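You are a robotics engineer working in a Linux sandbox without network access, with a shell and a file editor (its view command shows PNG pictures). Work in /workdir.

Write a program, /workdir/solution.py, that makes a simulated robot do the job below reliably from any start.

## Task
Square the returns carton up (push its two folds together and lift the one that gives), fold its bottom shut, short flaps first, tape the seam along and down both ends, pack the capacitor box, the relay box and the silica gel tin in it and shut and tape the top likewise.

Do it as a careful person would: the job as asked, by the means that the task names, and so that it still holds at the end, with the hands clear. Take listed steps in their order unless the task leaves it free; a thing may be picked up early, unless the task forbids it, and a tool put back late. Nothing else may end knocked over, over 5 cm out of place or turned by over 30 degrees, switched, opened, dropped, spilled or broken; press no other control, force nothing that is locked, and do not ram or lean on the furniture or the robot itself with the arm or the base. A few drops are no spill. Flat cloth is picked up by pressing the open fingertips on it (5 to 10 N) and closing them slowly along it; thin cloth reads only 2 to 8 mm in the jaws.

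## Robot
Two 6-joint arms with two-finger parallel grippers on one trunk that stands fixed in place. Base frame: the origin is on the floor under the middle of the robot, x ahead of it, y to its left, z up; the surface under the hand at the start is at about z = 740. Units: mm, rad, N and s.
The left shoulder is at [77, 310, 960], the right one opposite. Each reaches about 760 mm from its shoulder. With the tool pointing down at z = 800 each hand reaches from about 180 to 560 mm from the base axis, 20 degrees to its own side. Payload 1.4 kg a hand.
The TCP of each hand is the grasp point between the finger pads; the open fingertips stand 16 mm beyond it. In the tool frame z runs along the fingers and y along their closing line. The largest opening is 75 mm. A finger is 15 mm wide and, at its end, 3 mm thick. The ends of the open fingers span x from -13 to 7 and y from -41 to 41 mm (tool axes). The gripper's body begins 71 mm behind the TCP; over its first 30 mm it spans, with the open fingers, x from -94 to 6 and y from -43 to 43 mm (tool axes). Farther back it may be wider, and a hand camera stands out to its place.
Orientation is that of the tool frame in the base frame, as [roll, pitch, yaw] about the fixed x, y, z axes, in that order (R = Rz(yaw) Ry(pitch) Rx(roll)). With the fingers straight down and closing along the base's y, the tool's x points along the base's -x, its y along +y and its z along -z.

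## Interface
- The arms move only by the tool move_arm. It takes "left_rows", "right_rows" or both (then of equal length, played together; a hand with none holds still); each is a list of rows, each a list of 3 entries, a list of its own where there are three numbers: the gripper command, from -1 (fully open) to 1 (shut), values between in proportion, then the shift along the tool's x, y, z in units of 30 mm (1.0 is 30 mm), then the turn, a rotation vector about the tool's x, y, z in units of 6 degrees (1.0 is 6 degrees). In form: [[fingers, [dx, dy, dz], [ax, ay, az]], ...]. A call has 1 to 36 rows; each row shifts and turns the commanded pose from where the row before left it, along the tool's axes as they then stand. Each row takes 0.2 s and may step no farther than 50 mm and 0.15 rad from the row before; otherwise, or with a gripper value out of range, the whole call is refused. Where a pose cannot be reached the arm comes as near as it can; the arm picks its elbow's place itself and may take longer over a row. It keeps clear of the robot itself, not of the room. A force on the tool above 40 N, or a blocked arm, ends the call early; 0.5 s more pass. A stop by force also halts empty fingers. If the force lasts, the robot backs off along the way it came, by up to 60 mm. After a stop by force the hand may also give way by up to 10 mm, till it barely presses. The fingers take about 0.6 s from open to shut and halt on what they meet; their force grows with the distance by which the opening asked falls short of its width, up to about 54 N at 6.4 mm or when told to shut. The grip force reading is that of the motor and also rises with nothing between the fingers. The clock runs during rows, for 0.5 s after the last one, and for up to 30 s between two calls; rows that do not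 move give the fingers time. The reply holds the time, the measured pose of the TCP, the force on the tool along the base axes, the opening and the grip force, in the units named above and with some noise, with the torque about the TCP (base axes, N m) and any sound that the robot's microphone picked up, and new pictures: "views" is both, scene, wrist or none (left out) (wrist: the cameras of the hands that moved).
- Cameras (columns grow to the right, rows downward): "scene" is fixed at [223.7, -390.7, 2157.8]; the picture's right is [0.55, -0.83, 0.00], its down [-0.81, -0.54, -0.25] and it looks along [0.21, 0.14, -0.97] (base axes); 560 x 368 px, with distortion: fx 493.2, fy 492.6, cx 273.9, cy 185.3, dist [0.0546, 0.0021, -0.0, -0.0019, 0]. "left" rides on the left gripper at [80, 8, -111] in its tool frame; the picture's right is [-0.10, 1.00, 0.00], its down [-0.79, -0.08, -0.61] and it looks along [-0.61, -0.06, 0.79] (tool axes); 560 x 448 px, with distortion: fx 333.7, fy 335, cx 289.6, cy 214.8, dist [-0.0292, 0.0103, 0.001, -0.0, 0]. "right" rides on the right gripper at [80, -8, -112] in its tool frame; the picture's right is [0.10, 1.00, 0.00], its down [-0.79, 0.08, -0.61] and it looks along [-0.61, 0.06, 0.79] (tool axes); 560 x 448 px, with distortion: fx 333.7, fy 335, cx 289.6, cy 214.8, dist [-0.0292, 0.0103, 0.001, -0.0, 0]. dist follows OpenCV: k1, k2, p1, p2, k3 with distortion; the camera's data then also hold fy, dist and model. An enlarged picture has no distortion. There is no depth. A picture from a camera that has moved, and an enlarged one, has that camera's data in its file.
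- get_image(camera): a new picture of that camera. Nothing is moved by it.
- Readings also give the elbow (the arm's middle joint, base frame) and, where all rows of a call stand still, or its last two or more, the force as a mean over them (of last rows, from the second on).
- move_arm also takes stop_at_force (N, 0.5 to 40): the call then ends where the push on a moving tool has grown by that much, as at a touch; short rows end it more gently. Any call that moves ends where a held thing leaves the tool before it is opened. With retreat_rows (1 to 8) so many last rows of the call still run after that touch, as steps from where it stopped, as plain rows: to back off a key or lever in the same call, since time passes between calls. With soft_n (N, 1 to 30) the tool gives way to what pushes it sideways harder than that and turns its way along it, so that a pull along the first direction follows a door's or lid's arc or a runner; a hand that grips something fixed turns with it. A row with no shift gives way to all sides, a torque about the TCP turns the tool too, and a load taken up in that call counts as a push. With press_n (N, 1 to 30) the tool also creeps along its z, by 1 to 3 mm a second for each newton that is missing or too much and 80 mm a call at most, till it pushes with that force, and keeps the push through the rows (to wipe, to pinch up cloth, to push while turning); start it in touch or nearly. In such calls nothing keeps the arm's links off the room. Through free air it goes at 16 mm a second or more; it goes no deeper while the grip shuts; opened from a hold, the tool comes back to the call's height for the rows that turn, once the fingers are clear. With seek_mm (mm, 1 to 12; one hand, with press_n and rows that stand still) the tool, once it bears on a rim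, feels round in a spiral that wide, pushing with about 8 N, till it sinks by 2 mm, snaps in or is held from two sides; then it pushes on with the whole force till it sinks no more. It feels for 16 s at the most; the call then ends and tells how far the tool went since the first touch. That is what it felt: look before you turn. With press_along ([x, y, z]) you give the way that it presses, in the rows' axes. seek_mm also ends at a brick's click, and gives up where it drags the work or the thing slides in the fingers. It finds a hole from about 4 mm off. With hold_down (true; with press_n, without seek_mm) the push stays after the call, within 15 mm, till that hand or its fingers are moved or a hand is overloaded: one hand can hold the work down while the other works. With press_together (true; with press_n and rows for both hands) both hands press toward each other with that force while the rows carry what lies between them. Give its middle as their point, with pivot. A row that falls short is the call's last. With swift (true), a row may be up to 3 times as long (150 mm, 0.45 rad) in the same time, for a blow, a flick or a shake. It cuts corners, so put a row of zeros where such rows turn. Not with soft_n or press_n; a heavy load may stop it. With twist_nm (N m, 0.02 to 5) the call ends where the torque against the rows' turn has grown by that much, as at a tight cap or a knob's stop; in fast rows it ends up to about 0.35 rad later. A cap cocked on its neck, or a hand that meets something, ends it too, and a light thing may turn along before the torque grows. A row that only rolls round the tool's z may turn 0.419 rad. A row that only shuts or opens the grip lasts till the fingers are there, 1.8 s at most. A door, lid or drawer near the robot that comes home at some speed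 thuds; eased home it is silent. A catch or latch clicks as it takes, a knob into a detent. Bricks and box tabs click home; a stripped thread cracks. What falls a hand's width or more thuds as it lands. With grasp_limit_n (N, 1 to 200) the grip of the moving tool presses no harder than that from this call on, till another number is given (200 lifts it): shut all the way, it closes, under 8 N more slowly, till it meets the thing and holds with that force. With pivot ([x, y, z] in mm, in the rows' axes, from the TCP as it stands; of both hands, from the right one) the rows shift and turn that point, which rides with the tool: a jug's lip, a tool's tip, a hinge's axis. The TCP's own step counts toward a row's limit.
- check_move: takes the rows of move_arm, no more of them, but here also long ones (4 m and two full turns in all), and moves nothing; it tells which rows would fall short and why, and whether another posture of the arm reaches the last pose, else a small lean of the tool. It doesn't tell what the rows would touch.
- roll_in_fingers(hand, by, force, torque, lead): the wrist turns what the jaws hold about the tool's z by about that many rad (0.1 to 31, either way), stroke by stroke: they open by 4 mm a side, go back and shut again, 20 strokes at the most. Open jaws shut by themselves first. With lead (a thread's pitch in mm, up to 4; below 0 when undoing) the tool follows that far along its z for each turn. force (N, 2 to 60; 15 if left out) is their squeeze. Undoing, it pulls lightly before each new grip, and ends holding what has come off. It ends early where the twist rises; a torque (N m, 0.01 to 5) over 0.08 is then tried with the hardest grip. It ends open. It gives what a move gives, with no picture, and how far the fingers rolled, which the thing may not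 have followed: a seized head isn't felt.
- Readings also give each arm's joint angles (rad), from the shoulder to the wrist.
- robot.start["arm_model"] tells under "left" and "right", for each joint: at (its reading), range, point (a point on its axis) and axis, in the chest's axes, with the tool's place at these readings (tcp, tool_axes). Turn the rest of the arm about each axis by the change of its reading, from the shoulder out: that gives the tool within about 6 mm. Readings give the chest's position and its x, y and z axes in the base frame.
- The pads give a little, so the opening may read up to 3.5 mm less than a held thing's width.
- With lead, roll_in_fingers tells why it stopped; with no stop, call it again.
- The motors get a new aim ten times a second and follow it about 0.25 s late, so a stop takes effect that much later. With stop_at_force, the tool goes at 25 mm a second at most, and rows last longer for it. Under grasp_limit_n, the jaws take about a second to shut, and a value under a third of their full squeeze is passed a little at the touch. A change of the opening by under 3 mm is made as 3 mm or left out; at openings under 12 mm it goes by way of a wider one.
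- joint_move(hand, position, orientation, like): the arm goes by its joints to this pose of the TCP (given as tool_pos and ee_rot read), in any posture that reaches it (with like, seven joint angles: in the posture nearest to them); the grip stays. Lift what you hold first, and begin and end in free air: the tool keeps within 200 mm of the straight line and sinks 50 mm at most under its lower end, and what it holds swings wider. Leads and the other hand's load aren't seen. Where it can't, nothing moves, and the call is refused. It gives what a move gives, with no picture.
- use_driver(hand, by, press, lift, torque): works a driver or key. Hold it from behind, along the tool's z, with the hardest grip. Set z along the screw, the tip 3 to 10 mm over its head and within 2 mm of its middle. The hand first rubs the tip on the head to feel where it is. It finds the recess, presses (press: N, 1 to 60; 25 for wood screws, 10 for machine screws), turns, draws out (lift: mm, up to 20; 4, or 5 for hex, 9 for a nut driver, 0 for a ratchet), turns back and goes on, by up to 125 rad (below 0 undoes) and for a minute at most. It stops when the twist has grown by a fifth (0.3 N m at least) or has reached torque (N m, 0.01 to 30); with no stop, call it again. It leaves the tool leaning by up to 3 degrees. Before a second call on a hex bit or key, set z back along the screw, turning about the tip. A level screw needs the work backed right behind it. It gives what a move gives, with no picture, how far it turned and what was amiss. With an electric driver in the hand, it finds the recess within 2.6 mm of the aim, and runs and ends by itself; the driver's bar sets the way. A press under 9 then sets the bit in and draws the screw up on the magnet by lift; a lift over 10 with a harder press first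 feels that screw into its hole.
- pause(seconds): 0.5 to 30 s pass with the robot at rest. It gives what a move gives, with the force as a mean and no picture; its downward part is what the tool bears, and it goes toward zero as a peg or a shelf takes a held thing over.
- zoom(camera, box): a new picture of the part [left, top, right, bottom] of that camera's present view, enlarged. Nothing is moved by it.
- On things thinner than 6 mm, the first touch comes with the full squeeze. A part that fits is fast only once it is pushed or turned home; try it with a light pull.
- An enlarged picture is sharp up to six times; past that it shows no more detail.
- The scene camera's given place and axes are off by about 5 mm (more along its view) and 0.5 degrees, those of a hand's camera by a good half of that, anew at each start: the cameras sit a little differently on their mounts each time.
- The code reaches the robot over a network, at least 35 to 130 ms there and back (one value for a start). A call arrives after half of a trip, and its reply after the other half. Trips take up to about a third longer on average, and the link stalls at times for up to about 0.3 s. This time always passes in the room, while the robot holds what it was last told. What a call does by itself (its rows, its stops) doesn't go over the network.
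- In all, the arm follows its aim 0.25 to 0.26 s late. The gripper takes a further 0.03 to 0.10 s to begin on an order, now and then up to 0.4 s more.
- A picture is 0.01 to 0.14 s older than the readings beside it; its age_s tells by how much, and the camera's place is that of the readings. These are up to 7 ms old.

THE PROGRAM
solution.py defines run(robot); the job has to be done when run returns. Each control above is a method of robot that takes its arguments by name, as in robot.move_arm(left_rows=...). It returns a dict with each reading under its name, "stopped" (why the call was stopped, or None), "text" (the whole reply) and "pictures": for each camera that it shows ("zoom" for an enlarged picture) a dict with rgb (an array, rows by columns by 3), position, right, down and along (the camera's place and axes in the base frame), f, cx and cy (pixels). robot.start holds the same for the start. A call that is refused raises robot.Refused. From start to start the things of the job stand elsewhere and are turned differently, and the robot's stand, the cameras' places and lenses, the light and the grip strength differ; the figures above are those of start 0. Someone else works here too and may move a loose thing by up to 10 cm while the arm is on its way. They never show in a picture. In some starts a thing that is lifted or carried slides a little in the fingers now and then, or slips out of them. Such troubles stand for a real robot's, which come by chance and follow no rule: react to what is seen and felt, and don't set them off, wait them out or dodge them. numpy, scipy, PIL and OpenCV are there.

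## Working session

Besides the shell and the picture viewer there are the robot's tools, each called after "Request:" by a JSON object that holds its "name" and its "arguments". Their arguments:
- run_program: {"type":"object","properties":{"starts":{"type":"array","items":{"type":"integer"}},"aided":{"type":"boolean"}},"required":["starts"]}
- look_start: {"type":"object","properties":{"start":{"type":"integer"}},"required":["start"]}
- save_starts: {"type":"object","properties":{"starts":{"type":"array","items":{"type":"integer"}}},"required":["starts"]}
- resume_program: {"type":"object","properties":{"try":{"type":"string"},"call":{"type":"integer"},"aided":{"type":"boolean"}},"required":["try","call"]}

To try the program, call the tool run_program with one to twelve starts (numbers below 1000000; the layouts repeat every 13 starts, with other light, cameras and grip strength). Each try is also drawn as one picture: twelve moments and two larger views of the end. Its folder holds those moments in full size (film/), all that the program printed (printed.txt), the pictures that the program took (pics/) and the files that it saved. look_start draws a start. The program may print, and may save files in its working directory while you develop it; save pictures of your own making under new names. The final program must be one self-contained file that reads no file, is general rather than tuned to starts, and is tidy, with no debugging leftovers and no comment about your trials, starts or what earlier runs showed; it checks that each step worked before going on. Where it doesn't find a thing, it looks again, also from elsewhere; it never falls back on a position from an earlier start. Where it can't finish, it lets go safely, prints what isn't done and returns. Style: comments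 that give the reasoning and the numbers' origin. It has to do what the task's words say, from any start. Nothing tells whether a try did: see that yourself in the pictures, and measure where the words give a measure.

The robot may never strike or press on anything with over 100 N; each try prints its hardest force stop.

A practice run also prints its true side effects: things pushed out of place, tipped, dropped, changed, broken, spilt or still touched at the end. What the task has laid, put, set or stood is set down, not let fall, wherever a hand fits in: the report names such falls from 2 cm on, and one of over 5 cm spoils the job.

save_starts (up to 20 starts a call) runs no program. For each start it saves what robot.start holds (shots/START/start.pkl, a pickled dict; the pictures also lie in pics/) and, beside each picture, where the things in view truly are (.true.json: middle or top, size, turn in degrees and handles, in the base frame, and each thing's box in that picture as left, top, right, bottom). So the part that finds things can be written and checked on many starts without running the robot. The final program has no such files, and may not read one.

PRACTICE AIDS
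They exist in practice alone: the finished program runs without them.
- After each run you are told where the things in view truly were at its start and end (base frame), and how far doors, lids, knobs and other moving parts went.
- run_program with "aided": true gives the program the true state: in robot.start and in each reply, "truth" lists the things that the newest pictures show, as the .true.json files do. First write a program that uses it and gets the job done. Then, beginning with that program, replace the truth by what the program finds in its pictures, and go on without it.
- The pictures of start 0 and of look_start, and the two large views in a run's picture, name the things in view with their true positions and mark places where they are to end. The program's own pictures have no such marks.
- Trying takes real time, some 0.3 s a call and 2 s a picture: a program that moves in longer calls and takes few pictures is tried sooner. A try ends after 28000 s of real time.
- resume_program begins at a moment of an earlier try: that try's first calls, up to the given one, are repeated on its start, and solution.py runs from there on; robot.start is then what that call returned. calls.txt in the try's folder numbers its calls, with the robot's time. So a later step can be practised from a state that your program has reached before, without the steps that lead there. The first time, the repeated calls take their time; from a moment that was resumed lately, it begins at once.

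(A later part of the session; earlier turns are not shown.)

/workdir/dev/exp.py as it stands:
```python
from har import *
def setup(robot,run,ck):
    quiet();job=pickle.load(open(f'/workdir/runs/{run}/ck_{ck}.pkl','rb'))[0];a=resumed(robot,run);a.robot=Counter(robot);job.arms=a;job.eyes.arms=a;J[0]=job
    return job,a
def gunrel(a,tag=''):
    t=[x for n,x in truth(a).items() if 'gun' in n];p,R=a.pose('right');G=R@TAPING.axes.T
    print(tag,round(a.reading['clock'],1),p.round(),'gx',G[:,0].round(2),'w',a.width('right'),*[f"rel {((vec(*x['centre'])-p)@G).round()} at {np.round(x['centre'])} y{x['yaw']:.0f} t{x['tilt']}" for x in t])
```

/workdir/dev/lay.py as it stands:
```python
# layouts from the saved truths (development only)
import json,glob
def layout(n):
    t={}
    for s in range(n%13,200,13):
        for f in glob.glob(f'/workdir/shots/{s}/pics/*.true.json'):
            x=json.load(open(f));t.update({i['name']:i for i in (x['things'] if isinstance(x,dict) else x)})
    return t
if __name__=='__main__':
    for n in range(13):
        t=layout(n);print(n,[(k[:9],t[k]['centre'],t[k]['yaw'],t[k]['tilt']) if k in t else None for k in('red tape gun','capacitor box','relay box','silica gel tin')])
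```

```bash
cd /workdir; wc -l src/*.py dev/*.py; cat solution.py | head -30; cat dev/har.py
```

```text
   187 src/a_geometry.py
   221 src/b_motion.py
   186 src/c_things.py
   336 src/d_pictures.py
   167 src/e_eyes.py
   223 src/f_job.py
   430 src/g_folding.py
   180 src/h_taping.py
   133 src/i_packing.py
    84 src/j_job.py
     6 dev/ck.py
    68 dev/dbg.py
     7 dev/exp.py
    24 dev/feas.py
    68 dev/geo.py
    50 dev/gn.py
   112 dev/har.py
    61 dev/kin.py
    11 dev/lay.py
   219 dev/lib.py
    15 dev/maps.py
    50 dev/mock.py
    17 dev/mont.py
    45 dev/sq.py
    62 dev/st.py
    77 dev/steps.py
    18 dev/stiff.py
     6 dev/sub.py
    17 dev/sum.py
    21 dev/tp.py
    15 dev/trace.py
    68 dev/up.py
  3184 total
import sys; sys.path.insert(0,'/workdir/dev')
from exp import *
def run(robot):
    job,a=setup(robot,'090_start110',7)
    job.carton=Carton(451,-183,39,flaps=SHUT);job.gun=g=Gun(440,-530,50);job.held['right']=(g,TAPING);a.load['right']=TAPING.balls()
    def travel(pose,n):
        P=[];pl=a.play;a.play=lambda paths,*x,**k:(P.extend(paths['right']),True)[1];a.travel({'right':pose},job.boxes());del a.play
        print('rows',len(P))
        for i in range(0,len(P),n):
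            ok=a.play({'right':P[i:i+n]},0);gunrel(a,i+n)
            if not ok:return False
        return True
    gunrel(a);p0=a.command['right']
    for i in range(8):
        ok=a.move({'right':(p0[0]-150*Y*(1-i%2),p0[1])},step=25);gunrel(a,'to and fro')
        if not ok:return
    for n in (3,36,36,36,36,36):
        if not(travel(g.pose(TAPING,28),n) and travel(p0,36)):break
    a.wait(1);job.eyes.make_way(job.carton.outline(),job.boxes());a.robot.get_image(camera='right');gunrel(a)
# development harness for the real program: logging, pictures, truth comparison, checkpoints
from dbg import *
import dbg,time,traceback
from lay import layout
class Counter:
    def __init__(s,robot,n=0):s.robot,s.n,s.start=robot,n,robot.start;s.Refused=getattr(robot,'Refused',RuntimeError)
    def __getattr__(s,k):
        f=getattr(s.robot,k)
        def g(**a):s.n+=1;return f(**a)
        return g
WATCH=set();J=[None];NP=[0];VERB=[1]
def pic(view,name,things=(),marks=()):
    im=view.rgb[:,:,::-1].copy()
    if view.hidden.any():
        m=view.hidden.astype(np.uint8);im[cv2.dilate(m,np.ones((3,3)))>m]=(255,255,0)
    for th in things:
        m=view.drawn(th.outline() if hasattr(th,'outline') else [th.top+th.rim()[0]]);im[cv2.dilate(m,np.ones((3,3)))>m]=(255,0,0)
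    for p in marks:cv2.circle(im,np.int32(view.pixels(p)).tolist(),3,(0,0,255),-1)
    NP[0]+=1;f=f'v{NP[0]:03d}_{name}';cv2.imwrite(f+'.jpg',im);pickle.dump(view,open(f+'.pkl','wb'));return f
def desc(c):
    if isinstance(c,Carton):return f'C({c.x:.0f},{c.y:.0f},y{c.yaw:.0f},p{c.pitch:.0f},s{c.skew:.0f})'
    if isinstance(c,Gun):return f'G({c.x:.0f},{c.y:.0f},y{c.yaw:.0f})'
    if isinstance(c,Good):return f'{c.name[:3]}({np.round(c.top).astype(int)},y{c.yaw:.0f})'
    return str(c)
def tstate(tag=''):
    a=J[0].arms
    if MOCK:return
    t=truth(a);o=[]
    for n,x in sorted(t.items()):
        if 'now' in x:
            if abs(x['now'])>=4 and n!='back wall' and not(n=='right wall' and 'left wall' in t):o.append(''.join(w[0] for w in n.replace('back','k').split()).upper()+f"={x['now']:.0f}")
        elif n=='carton':
            o.append(f"{np.array(x['centre']).astype(int)} y{x['yaw']+90:.0f} t{x['tilt']}")
            th=t['left wall']['now'] if 'left wall' in t else t['right wall']['now'] if 'right wall' in t else 180-t['back wall']['now'] if 'back wall' in t else 90
            u=turn(Z,x['yaw']*DEG)@X;v=np.cross(Z,u);c=vec(*x['centre'])
            if x['tilt']<20:o.append(f"mid={np.round(c+85*np.cos(th*DEG)*u)[:2]}")
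            else:
                e=85*np.cos(th*DEG)*u+87*np.sin(th*DEG)*v;e2=85*np.cos(th*DEG)*u-87*np.sin(th*DEG)*v;m=J[0].carton.middle
                o.append(f"mid={np.round(min(c+e,c+e2,key=lambda p:np.linalg.norm((p-m)[:2])))[:2]}")
        elif n in Good.SIZES and (J[0].carton.under==SHUT or tag=='end'):o.append(f"{n[:3]}{np.array(x['centre']).astype(int)}y{x['yaw']:.0f}t{x['tilt']}")
        elif 'tape' in n and 'gun' not in n:o.append(str(x))
        elif 'gun' in n and isinstance(J[0].held.get('right',[0])[0],Gun):o.append(f"gun{np.round((vec(*x['centre'])-J[0].carton.at(0,0,J[0].carton.top()))@J[0].carton.frame)} y{x['yaw']:.0f} t{x['tilt']}")
    if t:print('   T',tag,*o)
    return t
_fit=fit_outline;LAST=[None]
def fit2(view,mask,guess,steps):
    r=_fit(view,mask,guess,steps)
    if LAST[0] is not view:print('   fit',pic(view,'fit',[r[0]]),desc(r[0]),f'{r[1]:.3f}')
    LAST[0]=view;return r
dbg.fit_outline=fit2
_rim=match_rim
def rim2(view,guess,reach,*a,**k):
    r=_rim(view,guess,reach,*a,**k)
    if reach<200:print('   rim',pic(view,'rim',[r[0]]),desc(r[0]),f'{r[1]:.2f}')
    return r
dbg.match_rim=rim2
def traced(cls,name,after=None):
    f=getattr(cls,name)
    def g(s,*a,**k):
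        r=f(s,*a,**k)
        if after:after(s,r,a)
        return r
    setattr(cls,name,g)
if MOCK:
    Eyes.carton=lambda s,g,o,**k:(g[0].but(skew=float(os.environ.get('SK',70))) if g[0].skew==70 else g[0],0.,None);dbg.flap_angle=lambda v,c,s:c.flaps[s];dbg.pitch_of=lambda v,c:c.pitch;dbg.seam_taped=lambda *a:np.ones(3);dbg.tape_along=lambda *a:[1];_r2=rim2;dbg.match_rim=lambda v,g,reach,*a:(g,1.) if reach==45 else _r2(v,g,reach,*a);traced(Bench,'survey',lambda s,r,a:setattr(Table,'update',lambda *a:None));Bench.still_there=lambda s:True;Eyes.off_seam=lambda *a:0;Job.mind_gun=lambda s:0;Job.mind_flaps=lambda *s:0;Bench.find_gun=lambda s:setattr(s,'gun',s.gun or Gun(496,-468,-12));_f2=fit2;dbg.fit_outline=lambda v,m,g,st:(g,0.) if isinstance(g,Gun) else _f2(v,m,g,st)
traced(Bench,'look',lambda s,r,a:(print(f'  look t={s.arms.reading["clock"]:.0f}',desc(s.carton)),tstate()))
traced(Bench,'plan_shove',lambda s,r,a:print('  shove',desc(a[0]),'->',desc(r[1][-1]),[(g[0].round(),g[2][:,2].round(1)) for g in r[0].values()]))
traced(Eyes,'line_up',lambda s,r,a:print('  lineup',r))
dbg.DEBUG=lambda v,*m:pic(v,'tip',marks=m)
dbg.PINCH=PINCH=[30]
def SNAP(j,cam='scene',things=(),marks=(),r=260):
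    if MOCK:return
    v=j.eyes.around(j.carton.at(0,0,180),r) if cam=='scene' else j.eyes.from_hand(cam)
    v.hidden[:]=False;print('   snap',pic(v,cam,things,marks));return v
dbg.SNAP=SNAP
def _mv(s,r,a):
    if sys._getframe(2).f_code.co_name=="go":return tstate() if "go" in WATCH else None
    if VERB[0]:one(s,f'  {sys._getframe(2).f_code.co_name}:{sys._getframe(2).f_lineno}'+('' if r in(True,None) else ' STOP'),list(a[0]) if isinstance(a[0],dict) else HANDS)
    if VERB[0]>1 or sys._getframe(2).f_code.co_name in WATCH:tstate()
traced(Arms,'land',lambda s,r,a:print('   land',a[0],round(r)))
for n in('move','fingers'):traced(Arms,n,_mv)
def find_ck(st):
    best=None
    for f in glob.glob('/workdir/runs/*/ck_*.idx'):
        v=np.loadtxt(f);d=abs(v[0]-st['clock'])*.3+np.abs(v[1:]-np.r_[st['left_tool_pos'],st['right_tool_pos']]).max()
        if best is None or d<best[0]:best=d,f
    print('ck',best);return best[1][:-3]+'pkl'
def go(robot,verb=1,first=None,last=None,extra=()):
    """runs the job's steps with checkpoints; resumes at the checkpoint named in dev/resume.txt"""
    quiet();VERB[0]=verb;r=Counter(robot);k0=0
    if robot.start['clock']>1 or MOCK and os.environ.get('CK'):
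        f=os.environ.get('CK') or find_ck(robot.start)
        job,r.n,k0,NP[0]=pickle.load(open(f,'rb'));job.arms.robot=r;print('resumed',f,robot.start['clock'],job.arms.reading['clock'])
        for k,v in dict(held={},trial=0,gun_home=None).items():job.__dict__.setdefault(k,v)
        job.arms.__dict__.setdefault('unsure',set());job.table.__dict__.setdefault('near',MAP[job.table.edge,0,0])
        if MOCK:robot.r=dict(job.arms.reading);Table.update=lambda *a:None
    else:job=Job(r)
    J[0]=job;t0=time.time()
    for i,(name,f) in enumerate(job.steps()):
        if i<(k0 if first is None else first):continue
        if i:
            job.arms.robot=None;rd=job.arms.reading;job.arms.reading={k:v for k,v in rd.items() if k not in('pictures','truth')}
            pickle.dump((job,r.n,i,NP[0]),open(f'ck_{i}.pkl','wb'));job.arms.robot=r
            np.savetxt(f'ck_{i}.idx',np.r_[rd['clock'],rd['left_tool_pos'],rd['right_tool_pos']])
        if last is not None and i>last:break
        print(f'== {i} {name} call={r.n} t={job.arms.reading["clock"]:.0f} real={time.time()-t0:.0f} cpu={time.process_time():.0f}')
        try:ok=job.attempt(name,f)
        except Exception as e:
            print('FAILED',name,repr(e));traceback.print_exc(file=sys.stdout,limit=-3);ok=False
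        if not ok:print('GAVE UP',name);tstate();job.attempt('stand back',job.stand_back);break
    else:job.stand_back();print('DONE')
    print('END t=%.0f'%job.arms.reading['clock']);tstate('end')
```

```bash
cd /workdir; cat src/a_geometry.py src/b_motion.py
```

```text
import contextlib
import functools
import itertools
import re

import cv2
import numpy as np
from scipy.optimize import least_squares, minimize
from scipy.spatial.transform import Rotation

# ----------------------------------------------------------------------------- geometry
# Lengths are in mm, forces in N. Joint angles are in rad, all other angles in degrees.
X, Y, Z = np.eye(3)
DEG = np.pi / 180
HANDS = ("left", "right")
SIDE = {"left": 1, "right": -1}
OTHER = {"left": "right", "right": "left"}
TABLE_Z = 740.0


def vec(*a):
    return np.array(a, float)


def unit(v):
    return v / np.linalg.norm(v)


def turn(axis, rad):
    """Rotation matrices about a unit axis, for one angle or an array of them."""
    k = np.array([[0, -axis[2], axis[1]], [axis[2], 0, -axis[0]], [-axis[1], axis[0], 0]])
    a = np.asarray(rad, float)[..., None, None]
    return np.eye(3) + np.sin(a) * k + (1 - np.cos(a)) * (k @ k)


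def rotvec(R):
    return Rotation.from_matrix(R).as_rotvec()


def wrap(degrees, period=360):
    return (degrees + period / 2) % period - period / 2


def stack(poses):
    """Poses (position, orientation) as one array of positions and one of orientations."""
    return [np.array(part) for part in zip(*poses)]


def down(heading=0.0, lean=0.0, side=0.0, roll=0.0):
    """Tool orientation. From straight down, the fingertips lean ahead along the heading and
    then to its left (side); roll turns the hand about its fingers."""
    straight = np.diag([-1.0, 1.0, -1.0])
    return turn(Z, heading * DEG) @ turn(X, side * DEG) @ turn(Y, -lean * DEG) @ straight @ turn(Z, roll * DEG)


# ----------------------------------------------------------------------------- the arms
# Link lengths and joint ranges are those of robot.start["arm_model"], written as a base
# yaw, three pitch joints, a wrist yaw and a wrist roll.
UPPER, FORE, WRIST = 264.0, vec(245, 0, 60), 74.0
FLANGE_TO_TCP = vec(44, 0, 166.3)
TOOL_AHEAD = np.array([[0, 0, 1], [0, 1, 0], [-1, 0, 0]], float)
LOW = vec(-2.58, -1.536, 0.035, -1.536, -1.536, -2.059)
HIGH = vec(2.58, 2.059, 3.054, 1.536, 1.536, 2.059)
# Joint stiffness in N m/rad, from the lag of the tool behind its command under known pushes.
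STIFFNESS = vec(280, 350, 350, 30, 11.5, 9)
FINGERTIP, CAMERA = vec(-3, 0, 16), vec(84, 0, -117)


def shoulder(hand):
    return vec(60, 300 * SIDE[hand], 960)


def forward(hand, q):
    """Joint angles (..., 6) -> TCP, tool axes, a point on each joint's axis, those axes."""
    R1 = turn(Z, q[..., 0])
    p2 = shoulder(hand) + R1 @ vec(20, 0, 0)
    R2 = R1 @ turn(Y, q[..., 1])
    p3 = p2 + R2 @ (UPPER * Z)
    R3 = R2 @ turn(Y, q[..., 2] - np.pi / 2)
    p4 = p3 + R3 @ FORE
    R4 = R3 @ turn(Y, q[..., 3])
    p5 = p4 + R4 @ (WRIST * X)
    R5 = R4 @ turn(Z, q[..., 4])
    R = R5 @ turn(X, q[..., 5]) @ TOOL_AHEAD
    points = [shoulder(hand), p2, p3, p4, p5, p5]
    return p5 + R @ FLANGE_TO_TCP, R, points, [Z, R1 @ Y, R1 @ Y, R1 @ Y, R4 @ Z, R5 @ X]


def inverse(hand, p, R):
    """Poses -> joint angles (elbow up) and the margin: rad left to the nearest joint stop,
    or, in units of 200 mm, the spare reach or the wrist's distance from the arm's own base.
    Below 0 the pose is out of reach. The robot also keeps the hand's camera 70 mm off the upper arm,
    and the wrist off its trunk, which it meets when the arm swings inward by over 80 degrees."""
    w = p - R @ FLANGE_TO_TCP - shoulder(hand)
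    base = np.arctan2(w[..., 1], w[..., 0])
    M = turn(Z, -base) @ R @ TOOL_AHEAD.T
    pitch = np.arctan2(-M[..., 2, 0], M[..., 0, 0])
    yaw = np.arcsin(np.clip(M[..., 1, 0], -1, 1))
    roll = np.arctan2(-M[..., 1, 2], M[..., 1, 1])
    x = np.hypot(w[..., 0], w[..., 1]) - WRIST * np.cos(pitch) - 20
    z = w[..., 2] + WRIST * np.sin(pitch)
    reach, fore = np.hypot(x, z), np.linalg.norm(FORE)
    bend = np.arccos(np.clip((reach ** 2 - UPPER ** 2 - fore ** 2) / (2 * UPPER * fore), -1, 1))
    lift = np.arctan2(x, z) - np.arctan2(fore * np.sin(bend), UPPER + fore * np.cos(bend))
    elbow = bend + np.arctan2(FORE[2], FORE[0])
    q = np.stack([base, lift, elbow, wrap(pitch - lift - elbow + np.pi / 2, 2 * np.pi), yaw, roll], -1)
    camera = (turn(Z, -base) @ (p + R @ CAMERA - shoulder(hand))[..., None])[..., 0] - 20 * X
    upper = turn(Y, lift) @ Z
    gap = np.linalg.norm(camera - upper * np.maximum((camera * upper).sum(-1, keepdims=True), 0), axis=-1)
    return q, np.min([np.minimum(q - LOW, HIGH - q).min(-1), (UPPER + fore - 8 - reach) / 200, (x - 60) / 200,
                      (gap - 72) / 100, 1.43 + SIDE[hand] * base], 0)


def place(hand, R, point, where, force=None, weights=()):
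    """The command that brings a point of the tool to a place. It lies so far beyond that the
    soft joints push with `force` there and bear the weights ((tool point, N), ...)."""
    p = where - R @ point
    loads = [(p + R @ at, newtons * Z) for at, newtons in weights] + ([] if force is None else [(where, force)])
    if not loads:
        return p, R
    q = inverse(hand, p, R)[0]
    points, axes = forward(hand, q)[2:]
    torque = sum((np.cross(axes, (at - np.array(points)) / 1000) @ f for at, f in loads))
    return forward(hand, q + torque / STIFFNESS)[:2]


def tip(hand, R, where, force=None):
    return place(hand, R, FINGERTIP, where, force)


# ----------------------------------------------------------------------------- clearances
# The hand as balls (x, y, z, radius in the tool frame), from its given spans and from how
# its fingers and camera look in the pictures. The first four of a finger are its tip.
FINGER_BALLS = vec([-7, 1.5, 12, 4], [2, 1.5, 12, 4], [-14, 3, -6, 6], [0, 3, -6, 6], [-26, 5, -28, 8],
                   [-3, 7, -28, 9], [-50, 9, -50, 10], [-25, 10, -52, 13], [-5, 11, -52, 13], [-80, 10, -62, 12])
BODY_BALLS = vec(*[[x, y, -78, 14] for x in (-80, -44, -8) for y in (-32, 0, 32)],
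                 *[[-44, 0, z, 31] for z in (-105, -135, -165)],
                 [-80, 0, -100, 18], [15, 0, -120, 9], [45, 0, -120, 9])
FINGERTIP_BALLS = [0, 1, 2, 3, 10, 11, 12, 13]
# (from joint, to joint, share of the way, radius) along wrist, forearm and upper arm
LINK_BALLS = ([(4, 3, t, 37) for t in (0.5, 1)] + [(3, 2, t, 38) for t in (0.2, 0.4, 0.6, 0.8)]
              + [(3, 2, 1, 48)] + [(2, 1, t, 44) for t in (0.3, 0.6, 0.9)])


def hand_balls(hand, grip):
    finger = FINGER_BALLS + vec(0, 18.75 * (1 - grip), 0, 0)
    return np.vstack([finger, finger * vec(1, -1, 1, 1), BODY_BALLS, [*CAMERA + 8 * SIDE[hand] * Y, 22]])


def arm_balls(hand, q, tool_balls):
    """Centres (..., n, 3) and radii of the balls that stand for an arm with its hand."""
    p, R, joints, axes = forward(hand, q)
    tool = p[..., None, :] + tool_balls[:, :3] @ np.swapaxes(R, -1, -2)
    links = [joints[a] + (joints[b] - joints[a]) * t for a, b, t, _ in LINK_BALLS]
    motor = [joints[4] + axes[4] * out for out in (35, 62)]  # the wrist's yaw motor stands out by 90 mm
    radii = np.r_[tool_balls[:, 3], [r for *_, r in LINK_BALLS], 33, 33]
    return np.concatenate([tool, np.stack(links + motor, -2)], -2), radii


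def box(centre, size, R=np.eye(3)):
    return np.array(centre, float), np.array(size, float) / 2, R


def box_gaps(balls, boxes):
    """For each ball, its distance from the nearest box (below 0: how deep it is inside)."""
    centres, radii = balls
    gaps = np.full(centres.shape[:-1], 1e3)
    for centre, half, R in boxes:
        d = np.abs((centres - centre) @ R) - half
        gaps = np.minimum(gaps, np.linalg.norm(np.maximum(d, 0), axis=-1) + np.minimum(d.max(-1), 0))
    return gaps - radii


def ball_gap(a, b):
    d = np.linalg.norm(a[0][..., :, None, :] - b[0][..., None, :, :], axis=-1)
    return (d - a[1][:, None] - b[1]).min((-1, -2))


# The table; the robot's crossbar, as far out as check_move refuses the hand's camera; its mast;
# and the next table to the left, on which a heat sealer stands with its arm raised.
FIXED = [box((500, 0, TABLE_Z - 100), (3000, 3000, 200)), box((48, 0, 755), (236, 860, 210)),
         box((-35, 0, 1300), (70, 70, 900)), box((720, 990, TABLE_Z), (1000, 1000, 500))]


def arm_gaps(hand, balls, boxes):
    """Like box_gaps, with all that is fixed. The robot also stops a hand 72 mm from the other shoulder."""
    return np.minimum(box_gaps(balls, boxes + FIXED), np.linalg.norm(balls[0] - shoulder(OTHER[hand]), axis=-1) - balls[1] - 72)


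# ----------------------------------------------------------------------------- motion
NOTHING = np.zeros((0, 4))


class Trouble(Exception):
    """A step did not work out."""


class Arms:
    """Moves the two arms, and keeps track of the commanded poses that rows start from."""

    def __init__(self, robot):
        self.robot = robot
        self.reading = robot.start
        self.command = {h: self.pose(h) for h in HANDS}
        self.grip = {h: float(np.clip(1 - self.width(h) / 37.5, -1, 1)) for h in HANDS}
        self.load = dict.fromkeys(HANDS, NOTHING)  # balls of what a hand carries
        self.unsure = set()  # hands whose commanded pose is known only roughly
        self.sounds = []
        self.random = np.random.default_rng(0)

    def pose(self, hand):
        R = Rotation.from_euler("xyz", self.reading[hand + "_ee_rot"]).as_matrix()
        return vec(*self.reading[hand + "_tool_pos"]), R

    def point(self, hand, point=FINGERTIP):
        p, R = self.pose(hand)
        return p + R @ point

    def force(self, hand):
        return vec(*self.reading[hand + "_wrist_force"])

    def width(self, hand):
        return self.reading[hand + "_grip_width"]

    def joints(self, hand):
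        return inverse(hand, *self.command[hand])[0]

    def balls(self, hand, q=None, grip=None):
        tool = np.vstack([hand_balls(hand, self.grip[hand] if grip is None else grip), self.load[hand]])
        return arm_balls(hand, self.joints(hand) if q is None else q, tool)

    def play(self, paths, settle=1, **options):
        """Runs paths (hand: one pose a row) together. Returns whether they ran to their end."""
        count = max(len(path) for path in paths.values()) + settle
        paths = {h: list(path) + [path[-1]] * (count - len(path)) for h, path in paths.items()}
        for first in range(0, count, 36):
            rows = {}
            for hand, path in paths.items():
                rows[hand + "_rows"] = []
                for p, R in path[first:first + 36]:
                    p0, R0 = self.command[hand]
                    rows[hand + "_rows"].append([self.grip[hand], (R0.T @ (p - p0) / 30).tolist(),
                                                 (rotvec(R0.T @ R) / (6 * DEG)).tolist()])
                    self.command[hand] = p, R
            self.reading = self.robot.move_arm(**rows, **options)
            self.sounds += re.findall("rip|snap|thud", str(self.reading.get("heard")))
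            if self.reading["stopped"] or "out of reach" in self.reading["text"]:
                # The robot takes its command back to about where the tool has got to.
                self.command.update({hand: self.pose(hand) for hand in paths})
                self.unsure.update(paths)
                return False
        return True

    def move(self, *stations, step=20.0, swing=0.1, settle=1, **options):
        """Straight lines through stations ({hand: pose}); the hands reach each one together.
        step (mm) and swing (rad) are the most that a row of 0.2 s covers."""
        paths = {h: [self.command[h]] for h in stations[0]}
        for station in stations:
            legs = {h: (p - paths[h][-1][0], rotvec(paths[h][-1][1].T @ R)) for h, (p, R) in station.items()}
            n = int(max(max(np.linalg.norm(d) / step, np.linalg.norm(w) / swing) for d, w in legs.values())) + 1
            for hand, (d, w) in legs.items():
                p, R = paths[hand][-1]
                paths[hand] += [(p + d * i / n, R @ Rotation.from_rotvec(w * i / n).as_matrix())
                                for i in range(1, n + 1)]
        return self.play({h: path[1:] for h, path in paths.items()}, settle, **options)

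    def wait(self, seconds):
        self.reading = self.robot.pause(seconds=seconds)

    def shifted(self, hand, by):
        p, R = self.command[hand]
        return p + by, R

    def fingers(self, grips, rows=3, **options):
        self.grip.update(grips)
        self.play({h: [self.command[h]] for h in grips}, rows - 1, **options)

    def land(self, hand, drop=50, force=6):
        """Lowers a hand until it meets something, and gives its fingertips' height as it is read."""
        p, R = self.command[hand]
        self.move({hand: (p - drop * Z, R)}, step=2.5, stop_at_force=force)
        self.command[hand] = vec(p[0], p[1], self.command[hand][0][2]), R  # a touch leaves it on its line
        return self.point(hand)[2]

    def room(self, hand, p, R, boxes, grip=None, other=None, pinched=()):
        """How comfortable poses are, in mm: the least of the clearance (the fingertips, which
        are to touch things, aside) and the reach margin, with 0.01 rad counted as 1 mm.
        In a pinch, the fingers are clear of all but the boxes that are pinched."""
        q, spare = inverse(hand, p, R)
        room, within = 100 * spare, spare > 0
        if within.any():
            balls = self.balls(hand, q[within], grip)
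            gaps = np.minimum(np.delete(arm_gaps(hand, balls, boxes), [] if pinched else FINGERTIP_BALLS, -1).min(-1),
                              box_gaps(balls, pinched)[:, 2 * len(FINGER_BALLS):].min(-1))
            room[within] = np.minimum(room[within], gaps if other is None else np.minimum(gaps, ball_gap(balls, other) - 10))
        return room

    def least_room(self, hand, poses, boxes, grip=None, other=None):
        return self.room(hand, *stack(poses), boxes, grip, other).min()

    def easiest(self, hand, options, poses, boxes, grip=None, enough=10.0):
        """The first of the options whose poses leave enough room, or else the one that leaves most."""
        return max(options, key=lambda option: min(enough, self.least_room(hand, poses(option), boxes, grip)))

    def route(self, hand, goal, other, boxes, margin):
        """Joint angles of a way to `goal` that keeps clear of the boxes and the other arm's balls,
        and its clearances. It is direct if it can be, else found by a two-tree random search and
        shortened. Like a rubber band, it is then pushed off whatever it passes closely."""
        start = self.joints(hand)

        def gaps(q):
            balls, spare = self.balls(hand, q), inverse(hand, *forward(hand, q)[:2])[1]
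            return np.concatenate([arm_gaps(hand, balls, boxes), np.stack([ball_gap(balls, other) - 10, 1000 * spare], -1)], -1)

        def clearance(q):
            return gaps(q).min(-1)

        def spread(way, apart):
            marks = np.r_[0, np.cumsum(np.abs(np.diff(way, axis=0)).max(1))]
            return np.array([np.interp(np.linspace(0, marks[-1], 3 + int(marks[-1] / apart)), marks, q) for q in np.transpose(way)]).T

        ends = [(forward(hand, q)[0], clearance(q) - 2) for q in (start, goal)]

        def free(*way):
            q = spread(way, 0.035)
            p = forward(hand, q)[0]
            # Near its ends the way may be as tight as those ends are.
            need = np.min([c + 0.2 * np.linalg.norm(p - e, axis=1) for e, c in ends], 0)
            return bool((clearance(q) >= np.minimum(need, margin)).all())

        trees = [[(start, None)], [(goal, None)]]
        way = [start, goal] if free(start, goal) else None
        for trial in range(1500):
            if way:
                break
            tree, far = trees[trial % 2], trees[1 - trial % 2]
            middle = start + (goal - start) * self.random.random()
            aim = np.clip(middle + self.random.normal(size=6) * vec(0.3, 0.4, 0.5, 0.6, 0.5, 0.5) * (1 + trial / 500),
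                          LOW + 0.1, HIGH - vec(0.1, 0.1, 0.5, 0.1, 0.2, 0.1))
            aim[2], aim[4] = max(aim[2], 0.45), max(aim[4], -1.33)
            near = min(tree, key=lambda node: np.abs(node[0] - aim).sum())
            aim = near[0] + (aim - near[0]) * min(1.0, self.random.uniform(0.1, 0.7) / np.abs(aim - near[0]).max())
            if not free(near[0], aim):
                continue
            tree.append((aim, near))
            meet = min(far, key=lambda node: np.abs(node[0] - aim).sum())
            if free(aim, meet[0]):
                halves = []
                for node in (tree[-1], meet):
                    halves.append([])
                    while node:
                        halves[-1].append(node[0])
                        node = node[1]
                way = (halves[0][::-1] + halves[1])[::-1 if trial % 2 else 1]
        if not way:
            raise Trouble("no clear way for the %s arm" % hand)
        for _ in range(30 if len(way) > 2 else 0):
            i, j = sorted(self.random.choice(len(way) - 1, 2, replace=False))
            a = way[i] + (way[i + 1] - way[i]) * self.random.random()
            b = way[j] + (way[j + 1] - way[j]) * self.random.random()
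            if free(a, b):
                way = way[:i + 1] + [a, b] + way[j + 1:]
        band = spread(way, 0.07)
        for _ in range(20 if clearance(band).min() < 40 else 0):
            crowding = np.exp(-gaps(band[1:-1, None] + 0.01 * np.eye(7, 6)).clip(min=0) / 9).sum(-1)
            slope = crowding[:, :6] - crowding[:, 6:]
            band[1:-1] += 0.3 * np.diff(band, 2, axis=0) - 0.02 * slope / (np.linalg.norm(slope, axis=1, keepdims=True) + 0.04)
            way = band.copy() if free(*band) else way
        way = spread(way, 0.004)
        return way, clearance(way)

    def reset(self, hand):
        """Rows are steps, so an error in the commanded pose would last. A move by joints sets it anew."""
        p, R = self.command[hand]
        self.unsure.remove(hand)
        with contextlib.suppress(self.robot.Refused):
            self.reading = self.robot.joint_move(hand=hand, position=p.tolist(), like=list(self.reading[hand + "_joint angles"]),
                                                 orientation=Rotation.from_matrix(R).as_euler("xyz").tolist())

    def travel(self, goals, boxes, grips=None, margin=22.0, step=42.0):
        """Takes hands through free air to their goal poses, one after the other, or together
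        where their ways allow it. The grips change before the hands set off."""
        ways, ends = {}, {}
        for hand, goal in goals.items():
            ends[hand], spare = inverse(hand, *goal)
            if spare < 0:
                raise Trouble("a pose is out of the %s arm's reach" % hand)
        for hand in self.unsure & set(goals):
            self.reset(hand)
        wait = 2 * any(self.grip[hand] != grip for hand, grip in (grips or {}).items())
        self.grip.update(grips or {})
        # A hand whose goal is still taken up by the other arm goes second.
        for hand in sorted(goals, key=lambda h: -ball_gap(self.balls(h, ends[h]), self.balls(OTHER[h]))):
            other = OTHER[hand]
            fine, clear = self.route(hand, ends[hand], self.balls(other, ends[other] if ways else None), boxes, margin)
            ps, Rs = forward(hand, fine)[:2]
            length = np.maximum(np.linalg.norm(np.diff(ps, axis=0), axis=1) / step,
                                np.linalg.norm(rotvec(np.swapaxes(Rs[:-1], 1, 2) @ Rs[1:]), axis=1) / 0.125)
            # The arm follows late and so cuts corners, the less the slower it goes.
            length = np.r_[0, np.cumsum(length / np.clip(clear[1:] / 50, 0.4, 1))]
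            marks = np.linspace(0, length[-1], 2 + int(length[-1]))[1:]
            ways[hand] = np.vstack([fine[[0] * wait], fine[np.searchsorted(length, marks[:-1])], ends[hand]])
        count = max(len(q) for q in ways.values())
        both = [self.balls(h, q[np.minimum(np.arange(count), len(q) - 1)]) for h, q in ways.items()]
        together = len(both) == 2 and ball_gap(*both).min() > 40
        for group in [list(ways)] if together else [[h] for h in ways]:
            if not self.play({h: list(zip(*forward(h, ways[h])[:2])) for h in group}):
                raise Trouble("an arm was stopped on its way")
```

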